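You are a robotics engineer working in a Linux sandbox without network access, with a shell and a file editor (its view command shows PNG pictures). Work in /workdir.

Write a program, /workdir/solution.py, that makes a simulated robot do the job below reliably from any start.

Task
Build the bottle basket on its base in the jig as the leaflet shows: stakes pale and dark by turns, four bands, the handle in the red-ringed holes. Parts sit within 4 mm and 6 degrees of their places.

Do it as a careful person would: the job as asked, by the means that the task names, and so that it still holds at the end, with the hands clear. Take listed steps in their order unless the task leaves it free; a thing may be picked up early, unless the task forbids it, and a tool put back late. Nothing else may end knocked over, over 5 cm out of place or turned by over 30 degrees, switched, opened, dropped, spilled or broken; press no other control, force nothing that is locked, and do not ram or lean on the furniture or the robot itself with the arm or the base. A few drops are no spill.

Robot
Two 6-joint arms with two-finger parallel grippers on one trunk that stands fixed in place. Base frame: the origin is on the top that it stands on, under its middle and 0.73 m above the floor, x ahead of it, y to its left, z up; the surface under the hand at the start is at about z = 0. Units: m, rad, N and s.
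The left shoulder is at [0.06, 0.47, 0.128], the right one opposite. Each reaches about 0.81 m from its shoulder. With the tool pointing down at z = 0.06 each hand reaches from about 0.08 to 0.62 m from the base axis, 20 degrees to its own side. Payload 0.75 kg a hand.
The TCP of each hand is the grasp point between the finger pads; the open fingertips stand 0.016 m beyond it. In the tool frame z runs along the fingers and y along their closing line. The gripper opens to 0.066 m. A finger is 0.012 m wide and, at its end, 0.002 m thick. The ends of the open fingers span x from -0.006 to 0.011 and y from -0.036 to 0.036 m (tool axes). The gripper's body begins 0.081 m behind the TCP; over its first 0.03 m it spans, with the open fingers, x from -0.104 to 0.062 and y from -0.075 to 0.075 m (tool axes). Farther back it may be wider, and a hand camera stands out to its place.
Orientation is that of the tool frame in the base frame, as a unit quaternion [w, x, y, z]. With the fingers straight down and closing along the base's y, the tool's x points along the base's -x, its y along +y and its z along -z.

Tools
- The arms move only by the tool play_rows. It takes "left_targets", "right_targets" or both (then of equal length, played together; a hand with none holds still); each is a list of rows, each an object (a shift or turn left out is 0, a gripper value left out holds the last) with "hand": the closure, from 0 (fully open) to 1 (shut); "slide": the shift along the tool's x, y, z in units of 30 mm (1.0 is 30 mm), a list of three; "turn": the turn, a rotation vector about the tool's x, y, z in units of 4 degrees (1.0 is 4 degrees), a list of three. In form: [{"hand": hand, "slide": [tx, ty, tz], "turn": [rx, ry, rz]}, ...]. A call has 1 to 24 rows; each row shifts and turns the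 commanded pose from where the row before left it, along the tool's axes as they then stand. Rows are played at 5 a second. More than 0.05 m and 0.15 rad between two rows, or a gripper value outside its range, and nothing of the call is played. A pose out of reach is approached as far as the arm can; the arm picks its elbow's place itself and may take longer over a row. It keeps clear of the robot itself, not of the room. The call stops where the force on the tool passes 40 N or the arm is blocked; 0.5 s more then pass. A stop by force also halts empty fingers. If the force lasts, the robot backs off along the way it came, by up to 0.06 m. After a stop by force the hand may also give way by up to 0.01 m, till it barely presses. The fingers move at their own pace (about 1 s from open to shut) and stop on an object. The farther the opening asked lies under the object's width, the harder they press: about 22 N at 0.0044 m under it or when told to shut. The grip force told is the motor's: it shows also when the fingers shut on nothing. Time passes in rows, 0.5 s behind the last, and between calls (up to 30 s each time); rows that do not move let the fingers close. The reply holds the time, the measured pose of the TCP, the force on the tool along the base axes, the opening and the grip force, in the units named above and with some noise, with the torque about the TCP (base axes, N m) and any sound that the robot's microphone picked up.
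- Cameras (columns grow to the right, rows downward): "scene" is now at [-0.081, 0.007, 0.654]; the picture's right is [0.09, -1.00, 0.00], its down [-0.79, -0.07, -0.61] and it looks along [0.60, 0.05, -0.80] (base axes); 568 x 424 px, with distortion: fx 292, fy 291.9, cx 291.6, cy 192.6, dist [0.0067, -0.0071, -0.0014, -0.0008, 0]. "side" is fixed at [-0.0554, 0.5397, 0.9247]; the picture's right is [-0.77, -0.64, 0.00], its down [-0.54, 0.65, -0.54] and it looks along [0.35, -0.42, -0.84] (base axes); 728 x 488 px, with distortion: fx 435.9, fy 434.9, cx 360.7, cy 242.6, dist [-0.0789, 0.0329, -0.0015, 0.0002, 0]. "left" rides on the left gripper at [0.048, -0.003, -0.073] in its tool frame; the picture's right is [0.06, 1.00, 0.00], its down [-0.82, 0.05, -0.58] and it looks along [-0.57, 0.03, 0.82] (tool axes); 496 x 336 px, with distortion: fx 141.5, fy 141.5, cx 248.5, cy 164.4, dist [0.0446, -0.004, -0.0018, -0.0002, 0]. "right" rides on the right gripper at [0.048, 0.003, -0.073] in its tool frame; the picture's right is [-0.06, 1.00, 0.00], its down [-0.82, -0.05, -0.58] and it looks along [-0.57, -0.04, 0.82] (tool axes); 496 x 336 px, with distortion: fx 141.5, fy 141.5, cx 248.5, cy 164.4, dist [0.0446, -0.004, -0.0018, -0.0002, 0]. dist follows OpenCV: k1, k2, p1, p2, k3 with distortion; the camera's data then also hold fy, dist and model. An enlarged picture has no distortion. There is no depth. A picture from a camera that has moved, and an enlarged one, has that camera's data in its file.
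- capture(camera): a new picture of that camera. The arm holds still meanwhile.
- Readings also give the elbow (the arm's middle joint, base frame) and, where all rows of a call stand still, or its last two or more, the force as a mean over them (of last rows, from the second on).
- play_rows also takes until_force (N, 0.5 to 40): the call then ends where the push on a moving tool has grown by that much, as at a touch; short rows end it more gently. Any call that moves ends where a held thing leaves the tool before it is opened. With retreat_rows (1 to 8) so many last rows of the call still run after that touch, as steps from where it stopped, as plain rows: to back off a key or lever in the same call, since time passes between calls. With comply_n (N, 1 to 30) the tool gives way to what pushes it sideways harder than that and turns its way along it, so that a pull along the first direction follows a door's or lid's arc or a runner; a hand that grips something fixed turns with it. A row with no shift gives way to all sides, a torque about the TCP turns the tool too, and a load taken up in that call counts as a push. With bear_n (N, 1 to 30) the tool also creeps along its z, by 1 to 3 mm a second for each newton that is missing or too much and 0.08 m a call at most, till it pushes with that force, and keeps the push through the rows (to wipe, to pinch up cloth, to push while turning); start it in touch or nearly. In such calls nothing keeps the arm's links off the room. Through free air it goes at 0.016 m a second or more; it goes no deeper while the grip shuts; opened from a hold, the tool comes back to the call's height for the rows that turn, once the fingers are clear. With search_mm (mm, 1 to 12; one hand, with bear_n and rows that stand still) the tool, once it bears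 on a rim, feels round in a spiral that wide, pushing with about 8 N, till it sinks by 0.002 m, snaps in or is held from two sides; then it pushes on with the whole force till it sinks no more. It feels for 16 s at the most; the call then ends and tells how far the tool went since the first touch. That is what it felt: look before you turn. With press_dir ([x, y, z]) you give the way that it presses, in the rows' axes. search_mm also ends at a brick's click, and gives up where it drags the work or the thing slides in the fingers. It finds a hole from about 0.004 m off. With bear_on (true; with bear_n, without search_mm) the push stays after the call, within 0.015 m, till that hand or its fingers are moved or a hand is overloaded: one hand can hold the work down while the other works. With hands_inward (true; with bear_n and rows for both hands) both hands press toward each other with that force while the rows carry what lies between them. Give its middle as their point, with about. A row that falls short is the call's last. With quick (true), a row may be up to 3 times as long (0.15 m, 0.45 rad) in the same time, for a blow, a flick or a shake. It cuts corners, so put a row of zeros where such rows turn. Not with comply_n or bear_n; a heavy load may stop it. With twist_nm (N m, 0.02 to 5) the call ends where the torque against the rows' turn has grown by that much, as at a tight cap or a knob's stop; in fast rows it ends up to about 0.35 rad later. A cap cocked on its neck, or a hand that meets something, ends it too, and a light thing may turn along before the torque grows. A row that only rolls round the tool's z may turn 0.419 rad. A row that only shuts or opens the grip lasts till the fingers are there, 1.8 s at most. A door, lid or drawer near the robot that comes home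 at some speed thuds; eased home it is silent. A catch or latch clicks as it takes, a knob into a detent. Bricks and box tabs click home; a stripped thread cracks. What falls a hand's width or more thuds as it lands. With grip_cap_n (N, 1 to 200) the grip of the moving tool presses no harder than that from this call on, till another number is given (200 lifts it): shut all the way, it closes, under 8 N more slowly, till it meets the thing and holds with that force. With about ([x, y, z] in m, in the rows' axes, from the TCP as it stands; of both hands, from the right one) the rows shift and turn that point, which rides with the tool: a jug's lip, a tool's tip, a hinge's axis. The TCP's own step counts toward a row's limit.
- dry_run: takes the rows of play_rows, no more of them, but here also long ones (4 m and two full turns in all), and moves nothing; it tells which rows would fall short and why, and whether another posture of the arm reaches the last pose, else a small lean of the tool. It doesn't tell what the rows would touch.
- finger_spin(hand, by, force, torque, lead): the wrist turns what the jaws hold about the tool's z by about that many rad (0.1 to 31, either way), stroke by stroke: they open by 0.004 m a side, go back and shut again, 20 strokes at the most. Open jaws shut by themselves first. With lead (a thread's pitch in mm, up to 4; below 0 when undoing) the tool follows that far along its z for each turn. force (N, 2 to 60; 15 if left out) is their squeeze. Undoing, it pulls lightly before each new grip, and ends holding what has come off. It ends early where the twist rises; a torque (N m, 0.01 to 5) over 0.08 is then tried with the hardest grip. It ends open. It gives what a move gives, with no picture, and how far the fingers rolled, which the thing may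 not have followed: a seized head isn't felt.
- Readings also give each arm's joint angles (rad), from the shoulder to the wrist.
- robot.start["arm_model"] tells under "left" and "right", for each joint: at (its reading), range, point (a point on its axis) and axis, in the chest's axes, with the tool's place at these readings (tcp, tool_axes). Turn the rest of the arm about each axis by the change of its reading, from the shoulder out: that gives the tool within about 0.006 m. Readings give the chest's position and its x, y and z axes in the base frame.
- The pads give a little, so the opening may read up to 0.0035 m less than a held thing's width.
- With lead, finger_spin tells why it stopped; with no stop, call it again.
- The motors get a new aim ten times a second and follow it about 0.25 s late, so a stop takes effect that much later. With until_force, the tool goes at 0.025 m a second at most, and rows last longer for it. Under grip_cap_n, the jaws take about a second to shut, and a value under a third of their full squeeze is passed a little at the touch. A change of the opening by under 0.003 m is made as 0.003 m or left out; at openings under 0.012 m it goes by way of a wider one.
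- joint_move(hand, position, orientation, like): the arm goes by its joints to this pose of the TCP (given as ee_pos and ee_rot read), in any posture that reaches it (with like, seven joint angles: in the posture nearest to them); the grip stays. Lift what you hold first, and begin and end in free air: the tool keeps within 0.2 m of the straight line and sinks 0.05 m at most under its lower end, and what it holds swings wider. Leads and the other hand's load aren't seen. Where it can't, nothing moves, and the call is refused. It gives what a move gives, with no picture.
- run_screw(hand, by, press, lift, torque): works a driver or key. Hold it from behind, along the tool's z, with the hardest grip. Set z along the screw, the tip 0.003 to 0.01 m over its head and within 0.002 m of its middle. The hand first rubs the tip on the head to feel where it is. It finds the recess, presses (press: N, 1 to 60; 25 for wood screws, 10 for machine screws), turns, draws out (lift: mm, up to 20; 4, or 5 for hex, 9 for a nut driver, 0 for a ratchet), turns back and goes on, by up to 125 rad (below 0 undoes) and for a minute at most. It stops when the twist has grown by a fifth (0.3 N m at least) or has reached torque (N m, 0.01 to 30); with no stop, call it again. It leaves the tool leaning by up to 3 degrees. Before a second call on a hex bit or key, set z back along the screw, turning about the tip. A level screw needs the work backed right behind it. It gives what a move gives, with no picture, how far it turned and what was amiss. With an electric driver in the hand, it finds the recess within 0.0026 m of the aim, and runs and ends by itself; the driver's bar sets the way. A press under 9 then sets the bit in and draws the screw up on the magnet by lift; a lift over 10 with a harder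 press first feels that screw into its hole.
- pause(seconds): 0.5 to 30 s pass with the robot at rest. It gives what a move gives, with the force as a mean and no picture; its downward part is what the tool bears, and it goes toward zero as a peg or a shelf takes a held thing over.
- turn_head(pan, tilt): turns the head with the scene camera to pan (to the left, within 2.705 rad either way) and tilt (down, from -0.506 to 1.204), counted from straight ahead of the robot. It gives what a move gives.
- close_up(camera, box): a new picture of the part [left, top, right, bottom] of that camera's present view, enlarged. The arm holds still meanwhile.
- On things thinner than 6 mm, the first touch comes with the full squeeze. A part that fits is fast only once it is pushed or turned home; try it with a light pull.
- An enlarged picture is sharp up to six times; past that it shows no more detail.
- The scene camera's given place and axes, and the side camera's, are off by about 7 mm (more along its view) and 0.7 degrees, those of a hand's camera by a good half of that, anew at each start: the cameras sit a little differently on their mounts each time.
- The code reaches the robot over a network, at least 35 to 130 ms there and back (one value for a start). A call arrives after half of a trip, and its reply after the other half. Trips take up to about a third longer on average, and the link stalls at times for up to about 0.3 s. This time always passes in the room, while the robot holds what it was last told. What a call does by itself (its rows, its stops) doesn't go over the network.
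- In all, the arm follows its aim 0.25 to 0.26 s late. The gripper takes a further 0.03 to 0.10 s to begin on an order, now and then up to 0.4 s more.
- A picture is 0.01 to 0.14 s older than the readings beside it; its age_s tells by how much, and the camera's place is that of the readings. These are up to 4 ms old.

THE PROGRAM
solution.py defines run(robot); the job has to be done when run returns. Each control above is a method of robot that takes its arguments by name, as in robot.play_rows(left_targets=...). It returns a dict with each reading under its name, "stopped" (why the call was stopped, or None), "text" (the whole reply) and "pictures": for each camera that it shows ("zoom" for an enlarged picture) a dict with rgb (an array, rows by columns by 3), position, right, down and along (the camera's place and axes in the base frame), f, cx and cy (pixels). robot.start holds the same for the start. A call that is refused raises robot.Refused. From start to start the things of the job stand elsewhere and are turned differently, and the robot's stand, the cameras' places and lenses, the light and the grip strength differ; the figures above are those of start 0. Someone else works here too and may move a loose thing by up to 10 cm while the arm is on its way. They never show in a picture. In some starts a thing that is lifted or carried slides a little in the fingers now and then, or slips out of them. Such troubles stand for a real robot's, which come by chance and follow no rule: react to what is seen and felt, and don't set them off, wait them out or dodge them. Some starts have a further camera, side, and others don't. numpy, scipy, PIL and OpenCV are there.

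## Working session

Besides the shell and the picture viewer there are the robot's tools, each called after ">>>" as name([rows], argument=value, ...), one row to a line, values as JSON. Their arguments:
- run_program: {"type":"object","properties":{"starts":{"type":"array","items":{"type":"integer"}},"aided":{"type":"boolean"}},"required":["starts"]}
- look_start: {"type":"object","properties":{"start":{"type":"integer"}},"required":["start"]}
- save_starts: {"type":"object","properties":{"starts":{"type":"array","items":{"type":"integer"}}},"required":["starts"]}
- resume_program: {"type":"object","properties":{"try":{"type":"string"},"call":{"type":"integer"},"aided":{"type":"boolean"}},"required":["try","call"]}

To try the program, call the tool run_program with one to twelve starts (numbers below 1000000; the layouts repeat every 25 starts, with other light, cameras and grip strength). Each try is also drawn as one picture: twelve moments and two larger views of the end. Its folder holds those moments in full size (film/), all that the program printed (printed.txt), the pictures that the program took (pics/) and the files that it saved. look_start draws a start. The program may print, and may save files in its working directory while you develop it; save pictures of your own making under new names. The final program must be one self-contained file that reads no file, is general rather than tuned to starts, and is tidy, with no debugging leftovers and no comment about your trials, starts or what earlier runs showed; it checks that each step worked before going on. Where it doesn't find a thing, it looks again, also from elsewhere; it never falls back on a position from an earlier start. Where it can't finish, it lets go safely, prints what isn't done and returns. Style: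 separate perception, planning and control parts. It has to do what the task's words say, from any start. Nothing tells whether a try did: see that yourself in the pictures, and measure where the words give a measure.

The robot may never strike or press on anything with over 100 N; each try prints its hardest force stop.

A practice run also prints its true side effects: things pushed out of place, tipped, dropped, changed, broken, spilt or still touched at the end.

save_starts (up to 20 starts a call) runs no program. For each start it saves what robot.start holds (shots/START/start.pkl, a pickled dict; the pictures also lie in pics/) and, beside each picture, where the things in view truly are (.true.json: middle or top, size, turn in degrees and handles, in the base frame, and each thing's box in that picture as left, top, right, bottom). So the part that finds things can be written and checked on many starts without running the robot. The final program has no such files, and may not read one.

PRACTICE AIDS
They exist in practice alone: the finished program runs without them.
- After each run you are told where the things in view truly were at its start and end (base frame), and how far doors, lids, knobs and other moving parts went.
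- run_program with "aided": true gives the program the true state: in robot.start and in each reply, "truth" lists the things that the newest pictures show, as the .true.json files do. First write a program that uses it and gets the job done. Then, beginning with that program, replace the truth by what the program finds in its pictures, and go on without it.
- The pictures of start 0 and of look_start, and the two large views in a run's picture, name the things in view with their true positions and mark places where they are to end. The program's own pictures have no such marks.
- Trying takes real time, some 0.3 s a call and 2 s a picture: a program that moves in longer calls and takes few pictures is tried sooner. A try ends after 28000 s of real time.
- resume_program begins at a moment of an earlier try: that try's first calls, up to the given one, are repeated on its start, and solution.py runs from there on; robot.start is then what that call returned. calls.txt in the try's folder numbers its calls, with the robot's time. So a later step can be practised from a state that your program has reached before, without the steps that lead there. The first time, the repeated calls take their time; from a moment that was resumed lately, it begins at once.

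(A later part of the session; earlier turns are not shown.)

>>> run_program(starts=[20,21,22,23,24,75,77,78,80,82,83,85], aided=false)

```text
start 20: the program ran to its end; ended at 1063 s after 999 calls; force stops 0; side effects: none; picture: runs/039_start20/film.png
truly, at the start (base frame, m): pale stake middle [0.4, 0.211, 0.069], turned -90.0 degrees; pale stake middle [0.44, 0.211, 0.069], turned -90.0 degrees; pale stake middle [0.4, 0.177, 0.069], turned -90.0 degrees; pale stake middle [0.44, 0.177, 0.069], turned -90.0 degrees; pale stake middle [0.4, 0.143, 0.069], turned -90.0 degrees; pale stake middle [0.441, 0.142, 0.069], turned -90.0 degrees; pale stake middle [0.399, 0.108, 0.069], turned -90.0 degrees; pale stake middle [0.44, 0.109, 0.069], turned -90.0 degrees; dark stake middle [0.4, -0.191, 0.069], turned -90.0 degrees; dark stake middle [0.44, -0.191, 0.069], turned -90.0 degrees; dark stake middle [0.4, -0.225, 0.069], turned -90.0 degrees; dark stake middle [0.44, -0.225, 0.069], turned -90.0 degrees; dark stake middle [0.4, -0.259, 0.069], turned -90.0 degrees; dark stake middle [0.44, -0.259, 0.069], turned -90.0 degrees; black woven band middle [0.145, -0.124, 0.012], turned -63.0 degrees; striped woven band middle [0.409, 0.376, 0.012], turned 73.0 degrees
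truly, at the end (base frame, m): pale stake middle [0.377, -0.091, 0.073], turned -81.0 degrees; pale stake middle [0.333, -0.094, 0.073], turned -78.0 degrees; pale stake middle [0.407, -0.059, 0.073], turned -40.0 degrees; pale stake middle [0.302, -0.062, 0.073], turned -126.0 degrees; pale stake middle [0.407, -0.019, 0.073], turned -84.0 degrees; pale stake middle [0.303, -0.019, 0.073], turned -75.0 degrees; pale stake middle [0.377, 0.014, 0.073], turned -92.0 degrees; pale stake middle [0.333, 0.012, 0.073], turned -112.0 degrees; dark stake middle [0.396, -0.08, 0.073], turned -86.0 degrees; dark stake middle [0.315, -0.081, 0.073], turned -78.0 degrees; dark stake middle [0.413, -0.04, 0.073], turned -58.0 degrees; dark stake middle [0.299, -0.041, 0.073], turned -69.0 degrees; dark stake middle [0.395, -0.001, 0.073], turned -30.0 degrees; dark stake middle [0.315, 0.0, 0.073], turned -72.0 degrees; black woven band middle [0.353, -0.041, 0.038], turned -135.0 degrees; striped woven band middle [0.357, -0.042, 0.062], turned 83.0 degrees
The basket is built.

start 21: the program ran to its end; ended at 1095 s after 981 calls; force stops 0; side effects: none; picture: runs/039_start21/film.png
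truly, at the start (base frame, m): pale stake middle [0.35, 0.311, 0.069], turned -90.0 degrees; pale stake middle [0.39, 0.311, 0.069], turned -90.0 degrees; pale stake middle [0.35, 0.277, 0.069], turned -90.0 degrees; pale stake middle [0.39, 0.277, 0.069], turned -90.0 degrees; pale stake middle [0.35, 0.243, 0.069], turned -90.0 degrees; pale stake middle [0.391, 0.242, 0.069], turned -90.0 degrees; pale stake middle [0.349, 0.208, 0.069], turned -90.0 degrees; pale stake middle [0.39, 0.209, 0.069], turned -90.0 degrees; dark stake middle [0.35, -0.091, 0.069], turned -90.0 degrees; dark stake middle [0.39, -0.091, 0.069], turned -90.0 degrees; dark stake middle [0.35, -0.125, 0.069], turned -90.0 degrees; dark stake middle [0.39, -0.125, 0.069], turned -90.0 degrees; dark stake middle [0.35, -0.159, 0.069], turned -90.0 degrees; dark stake middle [0.39, -0.159, 0.069], turned -90.0 degrees; black woven band middle [0.188, -0.121, 0.012], turned 89.0 degrees; striped woven band middle [0.294, 0.449, 0.012], turned -16.0 degrees
truly, at the end (base frame, m): pale stake middle [0.327, 0.006, 0.073], turned -114.0 degrees; pale stake middle [0.283, 0.006, 0.073], turned -105.0 degrees; pale stake middle [0.359, 0.037, 0.073], turned -97.0 degrees; pale stake middle [0.255, 0.036, 0.073], turned -142.0 degrees; pale stake middle [0.358, 0.082, 0.073], turned -73.0 degrees; pale stake middle [0.254, 0.082, 0.073], turned -71.0 degrees; pale stake middle [0.327, 0.111, 0.073], turned -98.0 degrees; pale stake middle [0.283, 0.111, 0.073], turned -109.0 degrees; dark stake middle [0.346, 0.019, 0.073], turned -77.0 degrees; dark stake middle [0.265, 0.02, 0.073], turned -68.0 degrees; dark stake middle [0.363, 0.06, 0.073], turned -77.0 degrees; dark stake middle [0.249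, 0.06, 0.073], turned -67.0 degrees; dark stake middle [0.344, 0.099, 0.073], turned -30.0 degrees; dark stake middle [0.265, 0.098, 0.073], turned -61.0 degrees; black woven band middle [0.304, 0.059, 0.038], turned 22.0 degrees; striped woven band middle [0.308, 0.059, 0.062], turned 42.0 degrees
The basket is built.

start 22: the program ran to its end; ended at 320 s after 291 calls; force stops 0; side effects: none; picture: runs/039_start22/film.png
truly, at the start (base frame, m): pale stake middle [0.4, 0.161, 0.069], turned -90.0 degrees; pale stake middle [0.44, 0.161, 0.069], turned -90.0 degrees; pale stake middle [0.4, 0.127, 0.069], turned -90.0 degrees; pale stake middle [0.44, 0.127, 0.069], turned -90.0 degrees; pale stake middle [0.4, 0.093, 0.069], turned -90.0 degrees; pale stake middle [0.441, 0.092, 0.069], turned -90.0 degrees; pale stake middle [0.399, 0.058, 0.069], turned -90.0 degrees; pale stake middle [0.44, 0.059, 0.069], turned -90.0 degrees; dark stake middle [0.4, -0.241, 0.069], turned -90.0 degrees; dark stake middle [0.44, -0.241, 0.069], turned -90.0 degrees; dark stake middle [0.4, -0.275, 0.069], turned -90.0 degrees; dark stake middle [0.44, -0.275, 0.069], turned -90.0 degrees; dark stake middle [0.4, -0.309, 0.069], turned -90.0 degrees; dark stake middle [0.44, -0.309, 0.069], turned -90.0 degrees; black woven band middle [0.166, -0.256, 0.012], turned -106.0 degrees; striped woven band middle [0.37, 0.291, 0.012], turned 3.0 degrees
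truly, at the end (base frame, m): pale stake middle [0.4, 0.161, 0.069], turned -90.0 degrees; pale stake middle [0.44, 0.161, 0.069], turned -90.0 degrees; pale stake middle [0.4, 0.127, 0.069], turned -90.0 degrees; pale stake middle [0.44, 0.127, 0.069], turned -90.0 degrees; pale stake middle [0.4, 0.093, 0.069], turned -90.0 degrees; pale stake middle [0.441, 0.092, 0.069], turned -90.0 degrees; pale stake middle [0.399, 0.058, 0.069], turned -90.0 degrees; pale stake middle [0.44, 0.059, 0.069], turned -90.0 degrees; dark stake middle [0.314, -0.049, 0.073], turned -71.0 degrees; dark stake middle [0.314, -0.131, 0.073], turned -77.0 degrees; dark stake middle [0.413, -0.09, 0.073], turned -58.0 degrees; dark stake middle [0.297, -0.09, 0.073], turned -57.0 degrees; dark stake middle [0.396, -0.049, 0.073], turned -22.0 degrees; dark stake middle [0.396, -0.131, 0.073], turned -82.0 degrees; black woven band middle [0.166, -0.256, 0.012], turned -106.0 degrees; striped woven band middle [0.37, 0.291, 0.012], turned 3.0 degrees
Trying again, because a stake or its hole is out of reach.
Trying again, because a stake or its hole is out of reach.
Stopped because a stake or its hole is out of reach. Not done: pale stakes, black band, striped band, striped band, red band, handle, checking the handle.

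start 23: the program ran to its end; ended at 1036 s after 912 calls; force stops 0; side effects: none; picture: runs/039_start23/film.png
truly, at the start (base frame, m): pale stake middle [0.4, 0.311, 0.069], turned -90.0 degrees; pale stake middle [0.44, 0.311, 0.069], turned -90.0 degrees; pale stake middle [0.4, 0.277, 0.069], turned -90.0 degrees; pale stake middle [0.44, 0.277, 0.069], turned -90.0 degrees; pale stake middle [0.4, 0.243, 0.069], turned -90.0 degrees; pale stake middle [0.441, 0.242, 0.069], turned -90.0 degrees; pale stake middle [0.399, 0.208, 0.069], turned -90.0 degrees; pale stake middle [0.44, 0.209, 0.069], turned -90.0 degrees; dark stake middle [0.4, -0.091, 0.069], turned -90.0 degrees; dark stake middle [0.44, -0.091, 0.069], turned -90.0 degrees; dark stake middle [0.4, -0.125, 0.069], turned -90.0 degrees; dark stake middle [0.44, -0.125, 0.069], turned -90.0 degrees; dark stake middle [0.4, -0.159, 0.069], turned -90.0 degrees; dark stake middle [0.44, -0.159, 0.069], turned -90.0 degrees; black woven band middle [0.253, -0.114, 0.012], turned -94.0 degrees; striped woven band middle [0.251, 0.447, 0.012], turned 66.0 degrees
truly, at the end (base frame, m): pale stake middle [0.377, 0.007, 0.073], turned -128.0 degrees; pale stake middle [0.409, 0.082, 0.073], turned -129.0 degrees; pale stake middle [0.409, 0.038, 0.073], turned -100.0 degrees; pale stake middle [0.377, 0.114, 0.073], turned -121.0 degrees; pale stake middle [0.333, 0.006, 0.073], turned -110.0 degrees; pale stake middle [0.301, 0.082, 0.073], turned -98.0 degrees; pale stake middle [0.301, 0.038, 0.073], turned -119.0 degrees; pale stake middle [0.333, 0.114, 0.073], turned -105.0 degrees; dark stake middle [0.396, 0.019, 0.073], turned -82.0 degrees; dark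 stake middle [0.314, 0.019, 0.073], turned -74.0 degrees; dark stake middle [0.413, 0.06, 0.073], turned -79.0 degrees; dark stake middle [0.298, 0.058, 0.073], turned -70.0 degrees; dark stake middle [0.396, 0.101, 0.073], turned -49.0 degrees; dark stake middle [0.316, 0.102, 0.073], turned -65.0 degrees; black woven band middle [0.354, 0.06, 0.038], turned -150.0 degrees; striped woven band middle [0.355, 0.06, 0.062], turned 136.0 degrees
The basket is built.

start 24: the program ran to its end; ended at 983 s after 868 calls; force stops 0; side effects: none; picture: runs/039_start24/film.png
truly, at the start (base frame, m): pale stake middle [0.4, 0.261, 0.069], turned -90.0 degrees; pale stake middle [0.44, 0.261, 0.069], turned -90.0 degrees; pale stake middle [0.4, 0.227, 0.069], turned -90.0 degrees; pale stake middle [0.44, 0.227, 0.069], turned -90.0 degrees; pale stake middle [0.4, 0.193, 0.069], turned -90.0 degrees; pale stake middle [0.441, 0.192, 0.069], turned -90.0 degrees; pale stake middle [0.399, 0.158, 0.069], turned -90.0 degrees; pale stake middle [0.44, 0.159, 0.069], turned -90.0 degrees; dark stake middle [0.4, -0.141, 0.069], turned -90.0 degrees; dark stake middle [0.44, -0.141, 0.069], turned -90.0 degrees; dark stake middle [0.4, -0.175, 0.069], turned -90.0 degrees; dark stake middle [0.44, -0.175, 0.069], turned -90.0 degrees; dark stake middle [0.4, -0.209, 0.069], turned -90.0 degrees; dark stake middle [0.44, -0.209, 0.069], turned -90.0 degrees; black woven band middle [0.132, -0.096, 0.012], turned 90.0 degrees; striped woven band middle [0.296, 0.382, 0.012], turned 164.0 degrees
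truly, at the end (base frame, m): pale stake middle [0.377, -0.044, 0.073], turned -133.0 degrees; pale stake middle [0.333, -0.044, 0.073], turned -90.0 degrees; pale stake middle [0.408, -0.012, 0.073], turned -38.0 degrees; pale stake middle [0.301, -0.012, 0.073], turned -127.0 degrees; pale stake middle [0.409, 0.032, 0.073], turned -70.0 degrees; pale stake middle [0.301, 0.032, 0.073], turned -74.0 degrees; pale stake middle [0.376, 0.061, 0.073], turned -98.0 degrees; pale stake middle [0.333, 0.061, 0.073], turned -112.0 degrees; dark stake middle [0.396, -0.031, 0.073], turned -83.0 degrees; dark stake middle [0.314, -0.029, 0.073], turned -74.0 degrees; dark stake middle [0.413, 0.01, 0.073], turned -109.0 degrees; dark stake middle [0.298, 0.012, 0.073], turned -70.0 degrees; dark stake middle [0.396, 0.051, 0.073], turned -46.0 degrees; dark stake middle [0.316, 0.051, 0.073], turned -70.0 degrees; black woven band middle [0.355, 0.011, 0.038], turned 12.0 degrees; striped woven band middle [0.355, 0.009, 0.062], turned -118.0 degrees
The basket is built.

start 75: the program ran to its end; ended at 911 s after 803 calls; force stops 0; side effects: none; picture: runs/039_start75/film.png
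truly, at the start (base frame, m): pale stake middle [0.4, 0.311, 0.069], turned -90.0 degrees; pale stake middle [0.44, 0.311, 0.069], turned -90.0 degrees; pale stake middle [0.4, 0.277, 0.069], turned -90.0 degrees; pale stake middle [0.44, 0.277, 0.069], turned -90.0 degrees; pale stake middle [0.4, 0.243, 0.069], turned -90.0 degrees; pale stake middle [0.441, 0.242, 0.069], turned -90.0 degrees; pale stake middle [0.399, 0.208, 0.069], turned -90.0 degrees; pale stake middle [0.44, 0.209, 0.069], turned -90.0 degrees; dark stake middle [0.4, -0.091, 0.069], turned -90.0 degrees; dark stake middle [0.44, -0.091, 0.069], turned -90.0 degrees; dark stake middle [0.4, -0.125, 0.069], turned -90.0 degrees; dark stake middle [0.44, -0.125, 0.069], turned -90.0 degrees; dark stake middle [0.4, -0.159, 0.069], turned -90.0 degrees; dark stake middle [0.44, -0.159, 0.069], turned -90.0 degrees; black woven band middle [0.164, -0.105, 0.012], turned -83.0 degrees; striped woven band middle [0.272, 0.474, 0.012], turned 179.0 degrees
truly, at the end (base frame, m): pale stake middle [0.377, 0.007, 0.073], turned -99.0 degrees; pale stake middle [0.409, 0.083, 0.073], turned -131.0 degrees; pale stake middle [0.407, 0.041, 0.073], turned -68.0 degrees; pale stake middle [0.301, 0.038, 0.073], turned -142.0 degrees; pale stake middle [0.333, 0.006, 0.073], turned -83.0 degrees; pale stake middle [0.301, 0.082, 0.073], turned -80.0 degrees; pale stake middle [0.377, 0.114, 0.073], turned -96.0 degrees; pale stake middle [0.333, 0.114, 0.073], turned -110.0 degrees; dark stake middle [0.396, 0.019, 0.073], turned -83.0 degrees; dark stake middle [0.314, 0.019, 0.073], turned -73.0 degrees; dark stake middle [0.413, 0.06, 0.073], turned -107.0 degrees; dark stake middle [0.297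, 0.06, 0.073], turned -70.0 degrees; dark stake middle [0.396, 0.101, 0.073], turned -42.0 degrees; dark stake middle [0.316, 0.101, 0.073], turned -68.0 degrees; black woven band middle [0.355, 0.06, 0.038], turned -150.0 degrees; striped woven band middle [0.355, 0.059, 0.062], turned -112.0 degrees
Trying again, because the striped band was not gripped.
The basket is built.

start 77: the program ran to its end; ended at 1050 s after 903 calls; force stops 0; side effects: none; picture: runs/039_start77/film.png
truly, at the start (base frame, m): pale stake middle [0.4, 0.211, 0.069], turned -90.0 degrees; pale stake middle [0.44, 0.211, 0.069], turned -90.0 degrees; pale stake middle [0.4, 0.177, 0.069], turned -90.0 degrees; pale stake middle [0.44, 0.177, 0.069], turned -90.0 degrees; pale stake middle [0.4, 0.143, 0.069], turned -90.0 degrees; pale stake middle [0.441, 0.142, 0.069], turned -90.0 degrees; pale stake middle [0.399, 0.108, 0.069], turned -90.0 degrees; pale stake middle [0.44, 0.109, 0.069], turned -90.0 degrees; dark stake middle [0.4, -0.191, 0.069], turned -90.0 degrees; dark stake middle [0.44, -0.191, 0.069], turned -90.0 degrees; dark stake middle [0.4, -0.225, 0.069], turned -90.0 degrees; dark stake middle [0.44, -0.225, 0.069], turned -90.0 degrees; dark stake middle [0.4, -0.259, 0.069], turned -90.0 degrees; dark stake middle [0.44, -0.259, 0.069], turned -90.0 degrees; black woven band middle [0.221, -0.248, 0.012], turned 139.0 degrees; striped woven band middle [0.255, 0.362, 0.012], turned -46.0 degrees
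truly, at the end (base frame, m): pale stake middle [0.377, -0.093, 0.073], turned -71.0 degrees; pale stake middle [0.332, -0.091, 0.073], turned -78.0 degrees; pale stake middle [0.409, -0.062, 0.073], turned -41.0 degrees; pale stake middle [0.301, -0.062, 0.073], turned -128.0 degrees; pale stake middle [0.406, -0.016, 0.073], turned -84.0 degrees; pale stake middle [0.301, -0.018, 0.073], turned -78.0 degrees; pale stake middle [0.377, 0.014, 0.073], turned -99.0 degrees; pale stake middle [0.333, 0.014, 0.073], turned -106.0 degrees; dark stake middle [0.396, -0.081, 0.073], turned -85.0 degrees; dark stake middle [0.314, -0.081, 0.073], turned -76.0 degrees; dark stake middle [0.413, -0.04, 0.073], turned -101.0 degrees; dark stake middle [0.297, -0.04, 0.073], turned -69.0 degrees; dark stake middle [0.396, 0.001, 0.073], turned -49.0 degrees; dark stake middle [0.314, 0.001, 0.073], turned -71.0 degrees; black woven band middle [0.355, -0.041, 0.038], turned 67.0 degrees; striped woven band middle [0.355, -0.04, 0.062], turned 66.0 degrees
Trying again, because the striped band was not gripped.
The basket is built.

start 78: the program ran to its end; ended at 997 s after 939 calls; force stops 0; side effects: none; picture: runs/039_start78/film.png
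truly, at the start (base frame, m): pale stake middle [0.4, 0.311, 0.069], turned -90.0 degrees; pale stake middle [0.44, 0.311, 0.069], turned -90.0 degrees; pale stake middle [0.4, 0.277, 0.069], turned -90.0 degrees; pale stake middle [0.44, 0.277, 0.069], turned -90.0 degrees; pale stake middle [0.4, 0.243, 0.069], turned -90.0 degrees; pale stake middle [0.441, 0.242, 0.069], turned -90.0 degrees; pale stake middle [0.399, 0.208, 0.069], turned -90.0 degrees; pale stake middle [0.44, 0.209, 0.069], turned -90.0 degrees; dark stake middle [0.4, -0.091, 0.069], turned -90.0 degrees; dark stake middle [0.44, -0.091, 0.069], turned -90.0 degrees; dark stake middle [0.4, -0.125, 0.069], turned -90.0 degrees; dark stake middle [0.44, -0.125, 0.069], turned -90.0 degrees; dark stake middle [0.4, -0.159, 0.069], turned -90.0 degrees; dark stake middle [0.44, -0.159, 0.069], turned -90.0 degrees; black woven band middle [0.147, -0.041, 0.012], turned -74.0 degrees; striped woven band middle [0.242, 0.463, 0.012], turned 166.0 degrees
truly, at the end (base frame, m): pale stake middle [0.376, 0.008, 0.073], turned -111.0 degrees; pale stake middle [0.407, 0.081, 0.073], turned -131.0 degrees; pale stake middle [0.408, 0.04, 0.073], turned -69.0 degrees; pale stake middle [0.301, 0.038, 0.073], turned -150.0 degrees; pale stake middle [0.333, 0.008, 0.073], turned -88.0 degrees; pale stake middle [0.301, 0.082, 0.073], turned -91.0 degrees; pale stake middle [0.376, 0.111, 0.073], turned -96.0 degrees; pale stake middle [0.333, 0.112, 0.073], turned -107.0 degrees; dark stake middle [0.396, 0.019, 0.073], turned -82.0 degrees; dark stake middle [0.314, 0.019, 0.073], turned -73.0 degrees; dark stake middle [0.413, 0.06, 0.073], turned -100.0 degrees; dark stake middle [0.297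, 0.06, 0.073], turned -68.0 degrees; dark stake middle [0.396, 0.101, 0.073], turned -43.0 degrees; dark stake middle [0.314, 0.101, 0.073], turned -68.0 degrees; black woven band middle [0.355, 0.057, 0.038], turned -147.0 degrees; striped woven band middle [0.356, 0.06, 0.062], turned -134.0 degrees
The basket is built.

start 80: the program ran to its end; ended at 1004 s after 890 calls; force stops 0; side effects: none; picture: runs/039_start80/film.png
truly, at the start (base frame, m): pale stake middle [0.4, 0.311, 0.069], turned -90.0 degrees; pale stake middle [0.44, 0.311, 0.069], turned -90.0 degrees; pale stake middle [0.4, 0.277, 0.069], turned -90.0 degrees; pale stake middle [0.44, 0.277, 0.069], turned -90.0 degrees; pale stake middle [0.4, 0.243, 0.069], turned -90.0 degrees; pale stake middle [0.441, 0.242, 0.069], turned -90.0 degrees; pale stake middle [0.399, 0.208, 0.069], turned -90.0 degrees; pale stake middle [0.44, 0.209, 0.069], turned -90.0 degrees; dark stake middle [0.4, -0.091, 0.069], turned -90.0 degrees; dark stake middle [0.44, -0.091, 0.069], turned -90.0 degrees; dark stake middle [0.4, -0.125, 0.069], turned -90.0 degrees; dark stake middle [0.44, -0.125, 0.069], turned -90.0 degrees; dark stake middle [0.4, -0.159, 0.069], turned -90.0 degrees; dark stake middle [0.44, -0.159, 0.069], turned -90.0 degrees; black woven band middle [0.234, -0.124, 0.012], turned -109.0 degrees; striped woven band middle [0.273, 0.515, 0.012], turned 21.0 degrees
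truly, at the end (base frame, m): pale stake middle [0.377, 0.008, 0.073], turned -104.0 degrees; pale stake middle [0.408, 0.082, 0.073], turned -130.0 degrees; pale stake middle [0.407, 0.04, 0.073], turned -67.0 degrees; pale stake middle [0.301, 0.038, 0.073], turned -143.0 degrees; pale stake middle [0.332, 0.009, 0.073], turned -82.0 degrees; pale stake middle [0.301, 0.082, 0.073], turned -90.0 degrees; pale stake middle [0.377, 0.114, 0.073], turned -96.0 degrees; pale stake middle [0.333, 0.114, 0.073], turned -110.0 degrees; dark stake middle [0.395, 0.021, 0.073], turned -83.0 degrees; dark stake middle [0.314, 0.019, 0.073], turned -73.0 degrees; dark stake middle [0.413, 0.06, 0.073], turned -74.0 degrees; dark stake middle [0.297, 0.06, 0.073], turned -68.0 degrees; dark stake middle [0.396, 0.101, 0.073], turned -46.0 degrees; dark stake middle [0.314, 0.101, 0.073], turned -66.0 degrees; black woven band middle [0.355, 0.058, 0.038], turned -164.0 degrees; striped woven band middle [0.355, 0.06, 0.062], turned 79.0 degrees
The basket is built.

start 82: the program ran to its end; ended at 1091 s after 938 calls; force stops 0; side effects: none; picture: runs/039_start82/film.png
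truly, at the start (base frame, m): pale stake middle [0.4, 0.311, 0.069], turned -90.0 degrees; pale stake middle [0.44, 0.311, 0.069], turned -90.0 degrees; pale stake middle [0.4, 0.277, 0.069], turned -90.0 degrees; pale stake middle [0.44, 0.277, 0.069], turned -90.0 degrees; pale stake middle [0.4, 0.243, 0.069], turned -90.0 degrees; pale stake middle [0.441, 0.242, 0.069], turned -90.0 degrees; pale stake middle [0.399, 0.208, 0.069], turned -90.0 degrees; pale stake middle [0.44, 0.209, 0.069], turned -90.0 degrees; dark stake middle [0.4, -0.091, 0.069], turned -90.0 degrees; dark stake middle [0.44, -0.091, 0.069], turned -90.0 degrees; dark stake middle [0.4, -0.125, 0.069], turned -90.0 degrees; dark stake middle [0.44, -0.125, 0.069], turned -90.0 degrees; dark stake middle [0.4, -0.159, 0.069], turned -90.0 degrees; dark stake middle [0.44, -0.159, 0.069], turned -90.0 degrees; black woven band middle [0.176, -0.105, 0.012], turned -112.0 degrees; striped woven band middle [0.327, 0.553, 0.012], turned 58.0 degrees
truly, at the end (base frame, m): pale stake middle [0.377, 0.006, 0.073], turned -131.0 degrees; pale stake middle [0.409, 0.083, 0.073], turned -132.0 degrees; pale stake middle [0.409, 0.038, 0.073], turned -101.0 degrees; pale stake middle [0.301, 0.038, 0.073], turned -148.0 degrees; pale stake middle [0.333, 0.006, 0.073], turned -110.0 degrees; pale stake middle [0.301, 0.082, 0.073], turned -90.0 degrees; pale stake middle [0.377, 0.114, 0.073], turned -94.0 degrees; pale stake middle [0.333, 0.114, 0.073], turned -104.0 degrees; dark stake middle [0.396, 0.019, 0.073], turned -82.0 degrees; dark stake middle [0.314, 0.019, 0.073], turned -74.0 degrees; dark stake middle [0.411, 0.061, 0.073], turned -108.0 degrees; dark stake middle [0.297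, 0.06, 0.073], turned -69.0 degrees; dark stake middle [0.396, 0.101, 0.073], turned -49.0 degrees; dark stake middle [0.314, 0.101, 0.073], turned -68.0 degrees; black woven band middle [0.356, 0.058, 0.038], turned 176.0 degrees; striped woven band middle [0.355, 0.059, 0.062], turned 40.0 degrees
Trying again, because the black band was not gripped.
The basket is built.

start 83: the program ran to its end; ended at 1068 s after 943 calls; force stops 0; side effects: none; picture: runs/039_start83/film.png
truly, at the start (base frame, m): pale stake middle [0.4, 0.311, 0.069], turned -90.0 degrees; pale stake middle [0.44, 0.311, 0.069], turned -90.0 degrees; pale stake middle [0.4, 0.277, 0.069], turned -90.0 degrees; pale stake middle [0.44, 0.277, 0.069], turned -90.0 degrees; pale stake middle [0.4, 0.243, 0.069], turned -90.0 degrees; pale stake middle [0.441, 0.242, 0.069], turned -90.0 degrees; pale stake middle [0.399, 0.208, 0.069], turned -90.0 degrees; pale stake middle [0.44, 0.209, 0.069], turned -90.0 degrees; dark stake middle [0.4, -0.091, 0.069], turned -90.0 degrees; dark stake middle [0.44, -0.091, 0.069], turned -90.0 degrees; dark stake middle [0.4, -0.125, 0.069], turned -90.0 degrees; dark stake middle [0.44, -0.125, 0.069], turned -90.0 degrees; dark stake middle [0.4, -0.159, 0.069], turned -90.0 degrees; dark stake middle [0.44, -0.159, 0.069], turned -90.0 degrees; black woven band middle [0.234, -0.11, 0.012], turned -14.0 degrees; striped woven band middle [0.343, 0.432, 0.012], turned 43.0 degrees
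truly, at the end (base frame, m): pale stake middle [0.377, 0.008, 0.073], turned -131.0 degrees; pale stake middle [0.409, 0.082, 0.073], turned -130.0 degrees; pale stake middle [0.406, 0.038, 0.073], turned -95.0 degrees; pale stake middle [0.301, 0.038, 0.073], turned -151.0 degrees; pale stake middle [0.333, 0.008, 0.073], turned -105.0 degrees; pale stake middle [0.302, 0.083, 0.073], turned -92.0 degrees; pale stake middle [0.377, 0.114, 0.073], turned -96.0 degrees; pale stake middle [0.333, 0.113, 0.073], turned -110.0 degrees; dark stake middle [0.395, 0.021, 0.073], turned -81.0 degrees; dark stake middle [0.315, 0.02, 0.073], turned -72.0 degrees; dark stake middle [0.413, 0.06, 0.073], turned -107.0 degrees; dark stake middle [0.297, 0.06, 0.073], turned -71.0 degrees; dark stake middle [0.396, 0.101, 0.073], turned -42.0 degrees; dark stake middle [0.314, 0.101, 0.073], turned -67.0 degrees; black woven band middle [0.355, 0.06, 0.038], turned -70.0 degrees; striped woven band middle [0.355, 0.06, 0.062], turned 55.0 degrees
The basket is built.

start 85: the program ran to its end; ended at 945 s after 869 calls; force stops 0; side effects: none; picture: runs/039_start85/film.png
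truly, at the start (base frame, m): pale stake middle [0.4, 0.311, 0.069], turned -90.0 degrees; pale stake middle [0.44, 0.311, 0.069], turned -90.0 degrees; pale stake middle [0.4, 0.277, 0.069], turned -90.0 degrees; pale stake middle [0.44, 0.277, 0.069], turned -90.0 degrees; pale stake middle [0.4, 0.243, 0.069], turned -90.0 degrees; pale stake middle [0.441, 0.242, 0.069], turned -90.0 degrees; pale stake middle [0.399, 0.208, 0.069], turned -90.0 degrees; pale stake middle [0.44, 0.209, 0.069], turned -90.0 degrees; dark stake middle [0.4, -0.091, 0.069], turned -90.0 degrees; dark stake middle [0.44, -0.091, 0.069], turned -90.0 degrees; dark stake middle [0.4, -0.125, 0.069], turned -90.0 degrees; dark stake middle [0.44, -0.125, 0.069], turned -90.0 degrees; dark stake middle [0.4, -0.159, 0.069], turned -90.0 degrees; dark stake middle [0.44, -0.159, 0.069], turned -90.0 degrees; black woven band middle [0.211, -0.111, 0.012], turned -167.0 degrees; striped woven band middle [0.246, 0.444, 0.012], turned -147.0 degrees
truly, at the end (base frame, m): pale stake middle [0.377, 0.006, 0.073], turned -94.0 degrees; pale stake middle [0.409, 0.082, 0.073], turned -128.0 degrees; pale stake middle [0.407, 0.04, 0.073], turned -66.0 degrees; pale stake middle [0.301, 0.038, 0.073], turned -147.0 degrees; pale stake middle [0.332, 0.008, 0.073], turned -84.0 degrees; pale stake middle [0.302, 0.082, 0.073], turned -83.0 degrees; pale stake middle [0.377, 0.114, 0.073], turned -94.0 degrees; pale stake middle [0.333, 0.114, 0.073], turned -102.0 degrees; dark stake middle [0.396, 0.019, 0.073], turned -80.0 degrees; dark stake middle [0.314, 0.019, 0.073], turned -72.0 degrees; dark stake middle [0.413, 0.06, 0.073], turned -105.0 degrees; dark stake middle [0.297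, 0.06, 0.073], turned -68.0 degrees; dark stake middle [0.396, 0.101, 0.073], turned -42.0 degrees; dark stake middle [0.314, 0.101, 0.073], turned -66.0 degrees; black woven band middle [0.355, 0.059, 0.038], turned 136.0 degrees; striped woven band middle [0.356, 0.06, 0.062], turned -71.0 degrees
The basket is built.
```

View /workdir/runs/039_start22/film.png

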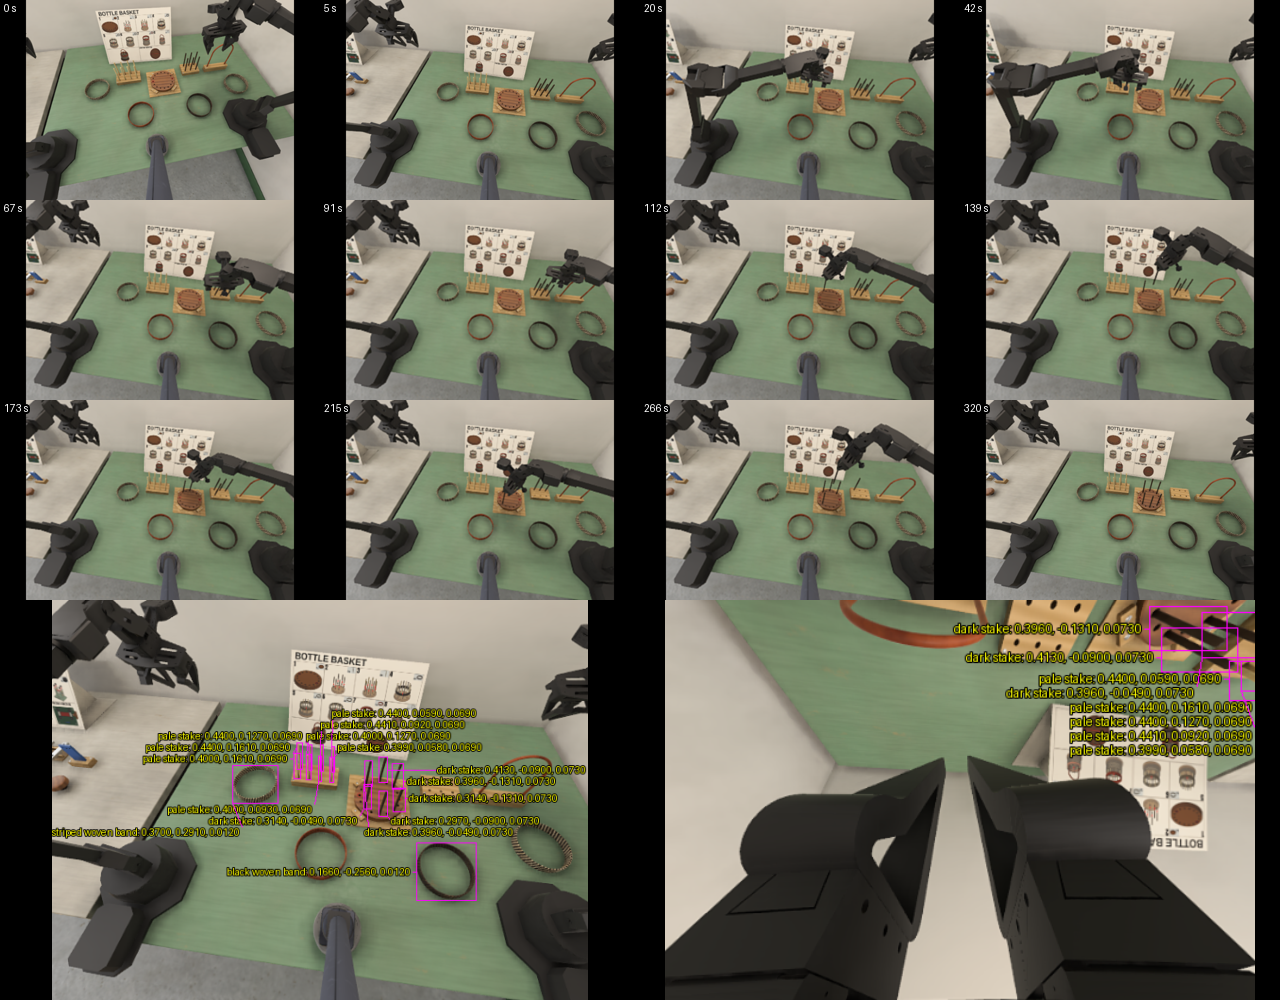

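```bash
cd /workdir && wc -l src/* && cat src/40*.py
```

```text
   263 src/10_geometry.py
    89 src/20_calibration.py
   125 src/30_perception_base.py
   321 src/32_perception_rods.py
    88 src/34_perception_bands.py
   333 src/40_planning.py
   298 src/50_control.py
   644 src/60_job.py
  2161 total


# ======================================================================================
# Planning
# ======================================================================================

FINGER_END = 0.016              # beyond the TCP
FULL_OPENING = 0.066
WRIST_REACH = 0.598             # from the shoulder
ELBOW_RADIUS = 0.063


def box_surface(low, high, spacing):
    ticks = [np.linspace(a, b, int(np.ceil((b - a) / spacing)) + 1) for a, b in zip(low, high)]
    points = np.stack(np.meshgrid(*ticks, indexing="ij"), axis=-1).reshape(-1, 3)
    return points[(np.isclose(points, low) | np.isclose(points, high)).any(1)]


def finger_surface():
    """Points on the finger that lies towards +y, with the gripper shut."""
    rings = []
    for back in np.arange(0, 0.081, 0.004):
        half_width = 0.007 + 0.32 * min(back, 0.07)
        z = FINGER_END - back
        rings.append(box_surface((-half_width, 0.04 * back, z),
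                                 (half_width, min(0.002 + 0.38 * back, 0.023), z + 1e-4), 0.005)[::2])
    return np.vstack(rings)


FINGER = finger_surface()
GRIPPER_BODY = np.vstack([
    box_surface((-0.036, -0.078, -0.112), (0.032, 0.078, -0.072), 0.01),        # rail
    box_surface((-0.036, -0.032, -0.210), (0.032, 0.032, -0.112), 0.012),       # motor
    box_surface((0.020, -0.011, -0.092), (0.064, 0.011, -0.070), 0.008),        # camera
    box_surface((-0.125, -0.030, -0.150), (-0.036, 0.030, -0.095), 0.015)])     # bracket


def gripper_surface(opening):
    finger = FINGER + (0, opening / 2, 0)
    return np.vstack([finger, finger * (1, -1, 1), GRIPPER_BODY])


def pillar(centre, radius, top):
    """An obstacle: an upright cylinder that stands on the table."""
    return (centre[0], centre[1], radius, top)


def clearance(points, pillars):
    """The least gap between points and pillars."""
    pillars = np.reshape(pillars, (-1, 4))
    aside = np.linalg.norm(points[:, None, :2] - pillars[:, :2], axis=-1) - pillars[:, 2]
    return float(np.maximum(aside, points[:, 2:] - pillars[:, 3]).min(initial=1.0))


def sight_gap(eye, target, pillars):
    """How far beside an upright target the other rods appear, at the target's distance."""
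    pillars = np.reshape(pillars, (-1, 4))
    ahead = level(target - eye)
    others = level(pillars[pillars[:, 2] <= STAKE_RADIUS, :3] - eye)
    depth = others @ unit(ahead) / np.linalg.norm(ahead)
    beside = np.abs(others @ np.cross(UP, unit(ahead)))
    gaps = (beside - STAKE_RADIUS) / np.maximum(depth, 1e-3) - STAKE_RADIUS
    return float(gaps[(depth > 0.15) & (depth < 1.7)].min(initial=1.0))


class Scene:
    """What is known of the things on the table."""

    def __init__(self, shoulders):
        self.shoulders = shoulders
        self.table = None           # its least and greatest coordinates
        self.base = None
        self.racks = {}             # by shade: the places of the holes
        self.racked = {}            # by shade: which of them still hold a stake
        self.block = None           # the places of the handle's feet in its block
        self.handle = None          # its frame, unless a hand holds it
        self.stakes = set()         # the holes of the base that are filled
        self.loose_bands = []       # colour and middle of each band on the table
        self.layers = 0             # how many bands are on the basket

    def stake_pillars(self):
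        return [pillar(self.base.holes[index], STAKE_RADIUS, STAKE_TOP) for index in self.stakes]

    def pillars(self):
        found = [pillar((0, 0), 0.052, 0.07), pillar((-0.01, 0), 0.04, 1.0)]        # the head's post
        for shoulder in self.shoulders:
            found += [pillar(shoulder, 0.118, 0.03), pillar(shoulder, 0.075, 0.2)]
        if self.base is None:
            return found
        found += [pillar(self.base.centre, JIG_RADIUS, BASE_TOP), *self.stake_pillars(),
                  pillar(self.base.centre, BAND_OUTSIDE, BASE_TOP + self.layers * BAND_HEIGHT)]
        for shade, places in self.racks.items():
            found += [pillar(place, 0.022, RACK_TOP) for place in places]
            found += [pillar(places[k], STAKE_RADIUS, RACK_FLOOR + STAKE_LENGTH) for k in self.racked[shade]]
        if self.block is not None:
            found += [pillar(place, 0.024, BLOCK_TOP) for place in np.linspace(*self.block, 5)]
        if self.handle is not None:
            found += [pillar(p, 0.006, p[2] + 0.008) for p in apply(self.handle, arch(0, 180, 15))]
        return found + [pillar(middle, BAND_OUTSIDE, BAND_HEIGHT) for _, middle in self.loose_bands]


class Reach:
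    """The postures that an arm may use."""

    def __init__(self, model):
        self.model = model
        self.kinematics = model.kinematics
        self.shoulder = model.kinematics.shoulder
        self.elbow_room = 0.035     # how far the elbow may stand out sideways beyond the shoulder

    def keep_within(self, table):
        """Lets the elbow use the room up to the table's side, where a wall may stand."""
        side = max(corner[1] * np.sign(self.shoulder[1]) for corner in table)
        self.elbow_room = max(self.elbow_room, side - abs(self.shoulder[1]) - ELBOW_RADIUS)

    def facing(self, point):
        return bearing(point - self.shoulder)

    def allows(self, joints, spare=False):
        """Whether a posture may be used. One that is only planned so far must have room to spare."""
        points, _, _ = self.kinematics.skeleton(joints)
        low, high = self.kinematics.limits.T
        elbow, wrist = (points[[2, 4], 1] - self.shoulder[1]) * np.sign(self.shoulder[1])
        angles = np.r_[joints - low, high - joints, joints[4] - 0.15, 1.6 - abs(joints[3])]
        lengths = (max(self.elbow_room, wrist) - elbow, WRIST_REACH - np.linalg.norm(points[4] - self.shoulder))
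        return bool(angles.min() > (0.1 if spare else 0.02) and min(lengths) > (0.012 if spare else 0.0))

    def posture(self, target, spare=False):
        """The joint angles, with the elbow up and the wrist bent down, for a tool pose, or None."""
        wrist = apply(target, (0, 0, -0.2))
        if np.linalg.norm(wrist - self.shoulder) > WRIST_REACH + 0.01:
            return None
        seed = np.array([0.0, 0.1, 1.4, 0.0, 1.2, 0.0])
        tool = self.kinematics.forward(seed)
        seed[0] = wrapped(self.facing(wrist) - self.facing(tool[:3, 3])) * self.kinematics.axes[0, 2]
        tool = self.kinematics.forward(seed)
        across = tool[:3, :3].T @ target[:3, 1]
        seed[5] = np.arctan2(-across[0], across[1])
        joints = self.model.joints_for(target, seed)
        return joints if joints is not None and self.allows(joints, spare) else None

    def reaches(self, target, lifts=(0.0,), spare=True):
        return all(self.posture(shifted(target, lift * UP), spare) is not None for lift in lifts)

    def raised(self, joints, rise):
        """A posture with the tool higher: straight up if that is possible, else by the shoulder."""
        straight = self.model.joints_for(shifted(self.model.tool(joints), rise * UP), joints)
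        if straight is not None and self.allows(straight):
            return straight
        swung = joints + np.eye(6)[1] * rise / self.kinematics.jacobian(joints)[0][2, 1]
        return swung if self.allows(swung) else joints

    def between(self, start, goal, step=0.035):
        """Postures on the joints' shortest way, with the tool about a step apart."""
        change = inverse(self.model.tool(start)) @ self.model.tool(goal)
        count = int(max(np.linalg.norm(change[:3, 3]), np.linalg.norm(turn_vector(change)) / 4) / step) + 1
        return list(np.linspace(start, goal, count + 1)[1:])

    def route(self, start, goal, shape, pillars):
        """Postures to the goal, high enough that points of the tool keep clear of the pillars."""
        def gap(postures):
            return min(clearance(apply(self.model.tool(joints), shape), pillars) for joints in postures)

        needed = min(0.02, gap([start, goal]) - 0.002)
        routes = [self.between(start, goal)]
        for rise in (0.03, 0.06, 0.1, 0.15):
            if gap(routes[-1]) >= needed:
                return routes[-1]
            corners = [start, self.raised(start, rise), self.raised(goal, rise), goal]
            routes.append([joints for leg in zip(corners, corners[1:]) for joints in self.between(*leg)])
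        best = max(routes, key=gap)
        return best if gap(best) > min(needed, 0.004) else None


SWIVELS = np.radians([0, 8, -8, 16, -16, 24, -24, 32, -32, 40, -40])
SURVEY_VIEWS = [                # swivel, lean, aim ahead (degrees), aim aside, height of the camera
    (0, 35, 5, 0.0, 0.31), (30, 30, 5, 0.3, 0.29), (-30, 30, 5, -0.3, 0.29),
    (0, 15, 15, 0.0, 0.27), (45, 20, 10, -0.3, 0.25), (-45, 20, 10, 0.3, 0.25),
    (0, 45, -2, 0.0, 0.24), (20, 40, 0, -0.4, 0.24), (-20, 40, 0, 0.4, 0.24),
    (-55, 12, 20, 0.4, 0.27), (55, 12, 20, -0.4, 0.27)]


def parking_pose(reach):
    azimuth = -0.17 * np.sign(reach.shoulder[1])
    return pose(at_height(reach.shoulder + 0.35 * heading(azimuth), 0.31), leaning(azimuth, 0.4))


def viewing_pose(reach, point, view, pillars):
    """A free tool pose from which the hand's camera sees a point much as described, or None."""
    swivel, lean, ahead, aside, height = view
    for more in range(0, 25, 5):
        axes = leaning(reach.facing(point) + np.radians(swivel), np.radians(lean + more))
        ray = axes @ (-np.tan(np.radians(ahead - more / 2)), aside, 1.0)
        eye = point + ray * (height - point[2]) / ray[2]
        target = pose(eye - axes @ reach.model.camera_seat[:3, 3], axes)
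        if clearance(apply(target, gripper_surface(FULL_OPENING)), pillars) > 0.03 and reach.reaches(target):
            return target
    return None


def rod_hold(lean, height, azimuth=0.0):
    """The tool's pose, in a part's frame, when it pinches the part's upright rod at a height."""
    axes = leaning(azimuth, lean)
    return pose(height * UP - 0.006 * axes[:, 2], axes)


def stake_stance(reach, top, hold, opening, pillars, lift, sighted=False, spare=True):
    """The best way to turn the frame of a stake with its top here, and a score; or None."""
    best = None
    for swivel in SWIVELS:
        frame = pose(top, turn((reach.facing(top) + swivel) * UP))
        tool = frame @ hold
        gap = clearance(apply(tool, gripper_surface(opening)), pillars)
        sight = sight_gap(apply(tool, reach.model.seat()[:3, 3]), top, pillars) if sighted else 0.0
        score = 2 * min(gap, 0.006) + 0.5 * min(sight, 0.008) - 0.003 * abs(swivel)
        if (best is None or score > best[0]) and reach.reaches(tool, (0, lift), spare):
            best = (score, frame)
    return best


def stance_at_hole(reach, hole, hold, pillars, spare=True):
    return stake_stance(reach, at_height(hole, STAKE_TOP + 0.005), hold, 0.014, pillars, 0.025, spare=spare)


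def plan_stake(reach, top, hole, pillars):
    """A hold that suits both the rack and the hole, and the stake's frame at the rack; or None.

    The less the hand leans, the better its camera sees the stake's tip.
    """
    plans = []
    for lean in np.radians([25, 28, 31, 34, 37, 40]):
        hold = rod_hold(lean, -0.010)
        pick = stake_stance(reach, top, hold, 0.020, pillars, 0.04, sighted=True)
        place = stance_at_hole(reach, hole, hold, pillars)
        if pick and place:
            plans.append((pick[0] + place[0] - 0.008 * lean, hold, pick[1]))
    return max(plans, key=lambda plan: plan[0])[1:] if plans else None


def carrying_pose(reach, frame, held, height):
    """The tool pose that has a stake's tip at a height, leant if it must be; or None."""
    tip = pose(at_height(apply(frame, TIP), height), frame[:3, :3])
    for lean in np.radians([*range(0, 41, 5), -5, -10, -15]):
        tool = tip @ pose(rotation=turn([0, -lean, 0])) @ pose(-TIP) @ inverse(held)
        if reach.reaches(tool):
            return tool
    return None


@dataclass
class BandPlan:
    hold: np.ndarray            # the tool's pose in the band's frame
    pinch: np.ndarray           # the pinched point of the wall
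    pick: np.ndarray            # the band's frame where it is taken
    place: np.ndarray           # and as low round the stakes as the fingers can go


def band_place(reach, scene, side, lean):
    """The hold, the pinch and the lowest frame of a band, with the fingers at a red hole; or None."""
    pinch = np.array([0, -side * BAND_RADIUS, 0.019])
    axes = leaning(0, lean)
    hold = pose(pinch - (FINGER_END - 0.006) * axes[:, 2], axes)
    fingers, stakes = apply(hold, gripper_surface(0.009)), scene.stake_pillars()
    heights = np.arange(BASE_TOP + scene.layers * BAND_HEIGHT + 0.002, STAKE_TOP - 0.015, 0.002)
    for z, hole, shift in itertools.product(heights, HANDLE_HOLES, (0.0, 0.04, 0.08, 0.12)):
        yaw = bearing(scene.base.holes[hole] - scene.base.centre) + side * (np.pi / 2 + shift)
        frame = pose(at_height(scene.base.centre, z), turn(yaw * UP))
        if np.cos(yaw - reach.facing(scene.base.centre)) > 0 and clearance(apply(frame, fingers), stakes) > 0.001 \
                and reach.reaches(frame @ hold, (STAKE_TOP + 0.03 - z, 0)):
            return hold, pinch, frame
    return None


def plan_band(reach, scene, lying):
    """How this arm can take a band that lies so and put it round the stakes, or None."""
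    pillars, facing = scene.pillars(), reach.facing(lying[:3, 3])
    inward = -np.sign(reach.shoulder[1])
    for side, lean in itertools.product((inward, -inward), np.radians([6, 12, 18, 24, 30])):
        placing = band_place(reach, scene, side, lean)
        if placing is None:
            continue
        hold, pinch, place = placing
        picks = []
        for swivel in np.radians(np.arange(-110, 111, 10)):
            frame = lying @ pose(rotation=turn((facing + swivel - bearing(lying[:3, 0])) * UP))
            tool = frame @ hold
            gap = clearance(apply(tool, gripper_surface(0.03)), pillars)
            room = np.linalg.norm(level(tool[:3, 3] - reach.shoulder))
            picks.append((3 * min(gap, 0.025) + min(room, 0.3) - 0.02 * abs(swivel), gap, frame))
        for _, gap, frame in sorted(picks, key=lambda pick: -pick[0]):
            if gap > 0.001 and reach.reaches(frame @ hold, (0, 0.06, STAKE_TOP + 0.025 - frame[2, 3])):
                return BandPlan(hold, pinch, frame, place)
    return None


def plan_nudge(reach, point, direction, pillars):
    """A pose of the open hand from which one closing finger sweeps up to a point; or None."""
    for lean, sign in itertools.product(np.radians([0, 8, 16, 24, 32]), (1, -1)):
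        azimuth = bearing(direction) + sign * np.pi / 2
        axes = leaning(azimuth, lean)
        tool = pose(point + 0.021 * direction - (FINGER_END - 0.003) * axes[:, 2], axes)
        if np.cos(azimuth - reach.facing(point)) > -0.2 \
                and clearance(apply(tool, gripper_surface(FULL_OPENING)), pillars) > 0.004 \
                and reach.reaches(tool, (0, STAKE_TOP + 0.025 - point[2])):
            return tool
    return None


def plan_handle(reach, scene, standing):
    """A hold on the standing handle's first leg, and the handle's frame in the basket; or None."""
    plans = []
    for hole, lean, azimuth in itertools.product(HANDLE_HOLES, (28, 33, 38, 43), (-45, -35, -25, 25, 35, 45)):
        foot = scene.base.holes[hole]
        seat = pose(at_height(foot, HOLE_FLOOR + LEG_LENGTH), turn(bearing(scene.base.centre - foot) * UP))
        hold = rod_hold(np.radians(lean), 0.002, np.radians(azimuth))
        swivels = [wrapped(bearing(frame[:3, 0]) + np.radians(azimuth) - reach.facing(frame[:3, 3]))
                   for frame in (seat, standing)]
        cost = abs(np.degrees(swivels[0])) + 0.3 * abs(np.degrees(swivels[1])) + 2 * lean + abs(abs(azimuth) - 35)
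        plans.append((cost, hold, seat))
    for _, hold, seat in sorted(plans, key=lambda plan: plan[0]):
        if reach.reaches(seat @ hold, (STAKE_LENGTH + 0.012, 0)) and reach.reaches(standing @ hold, (0, 0.14)):
            return hold, seat
    return None


def plan_crown_hold(reach, seat):
    """A pose in which the fingers close across the top of the seated handle, or None."""
    for lean, half_turn in itertools.product(np.radians([0, 10, 20, 30, 40]), (0, np.pi)):
        axes = leaning(bearing(seat[:3, 0]) + half_turn, lean)
        tool = pose(apply(seat, CROWN) - 0.008 * axes[:, 2], axes)
        if np.cos(bearing(-axes[:, 0]) - reach.facing(tool[:3, 3])) > -0.2 and reach.reaches(tool, (0, 0.04)):
            return tool
    return None
```

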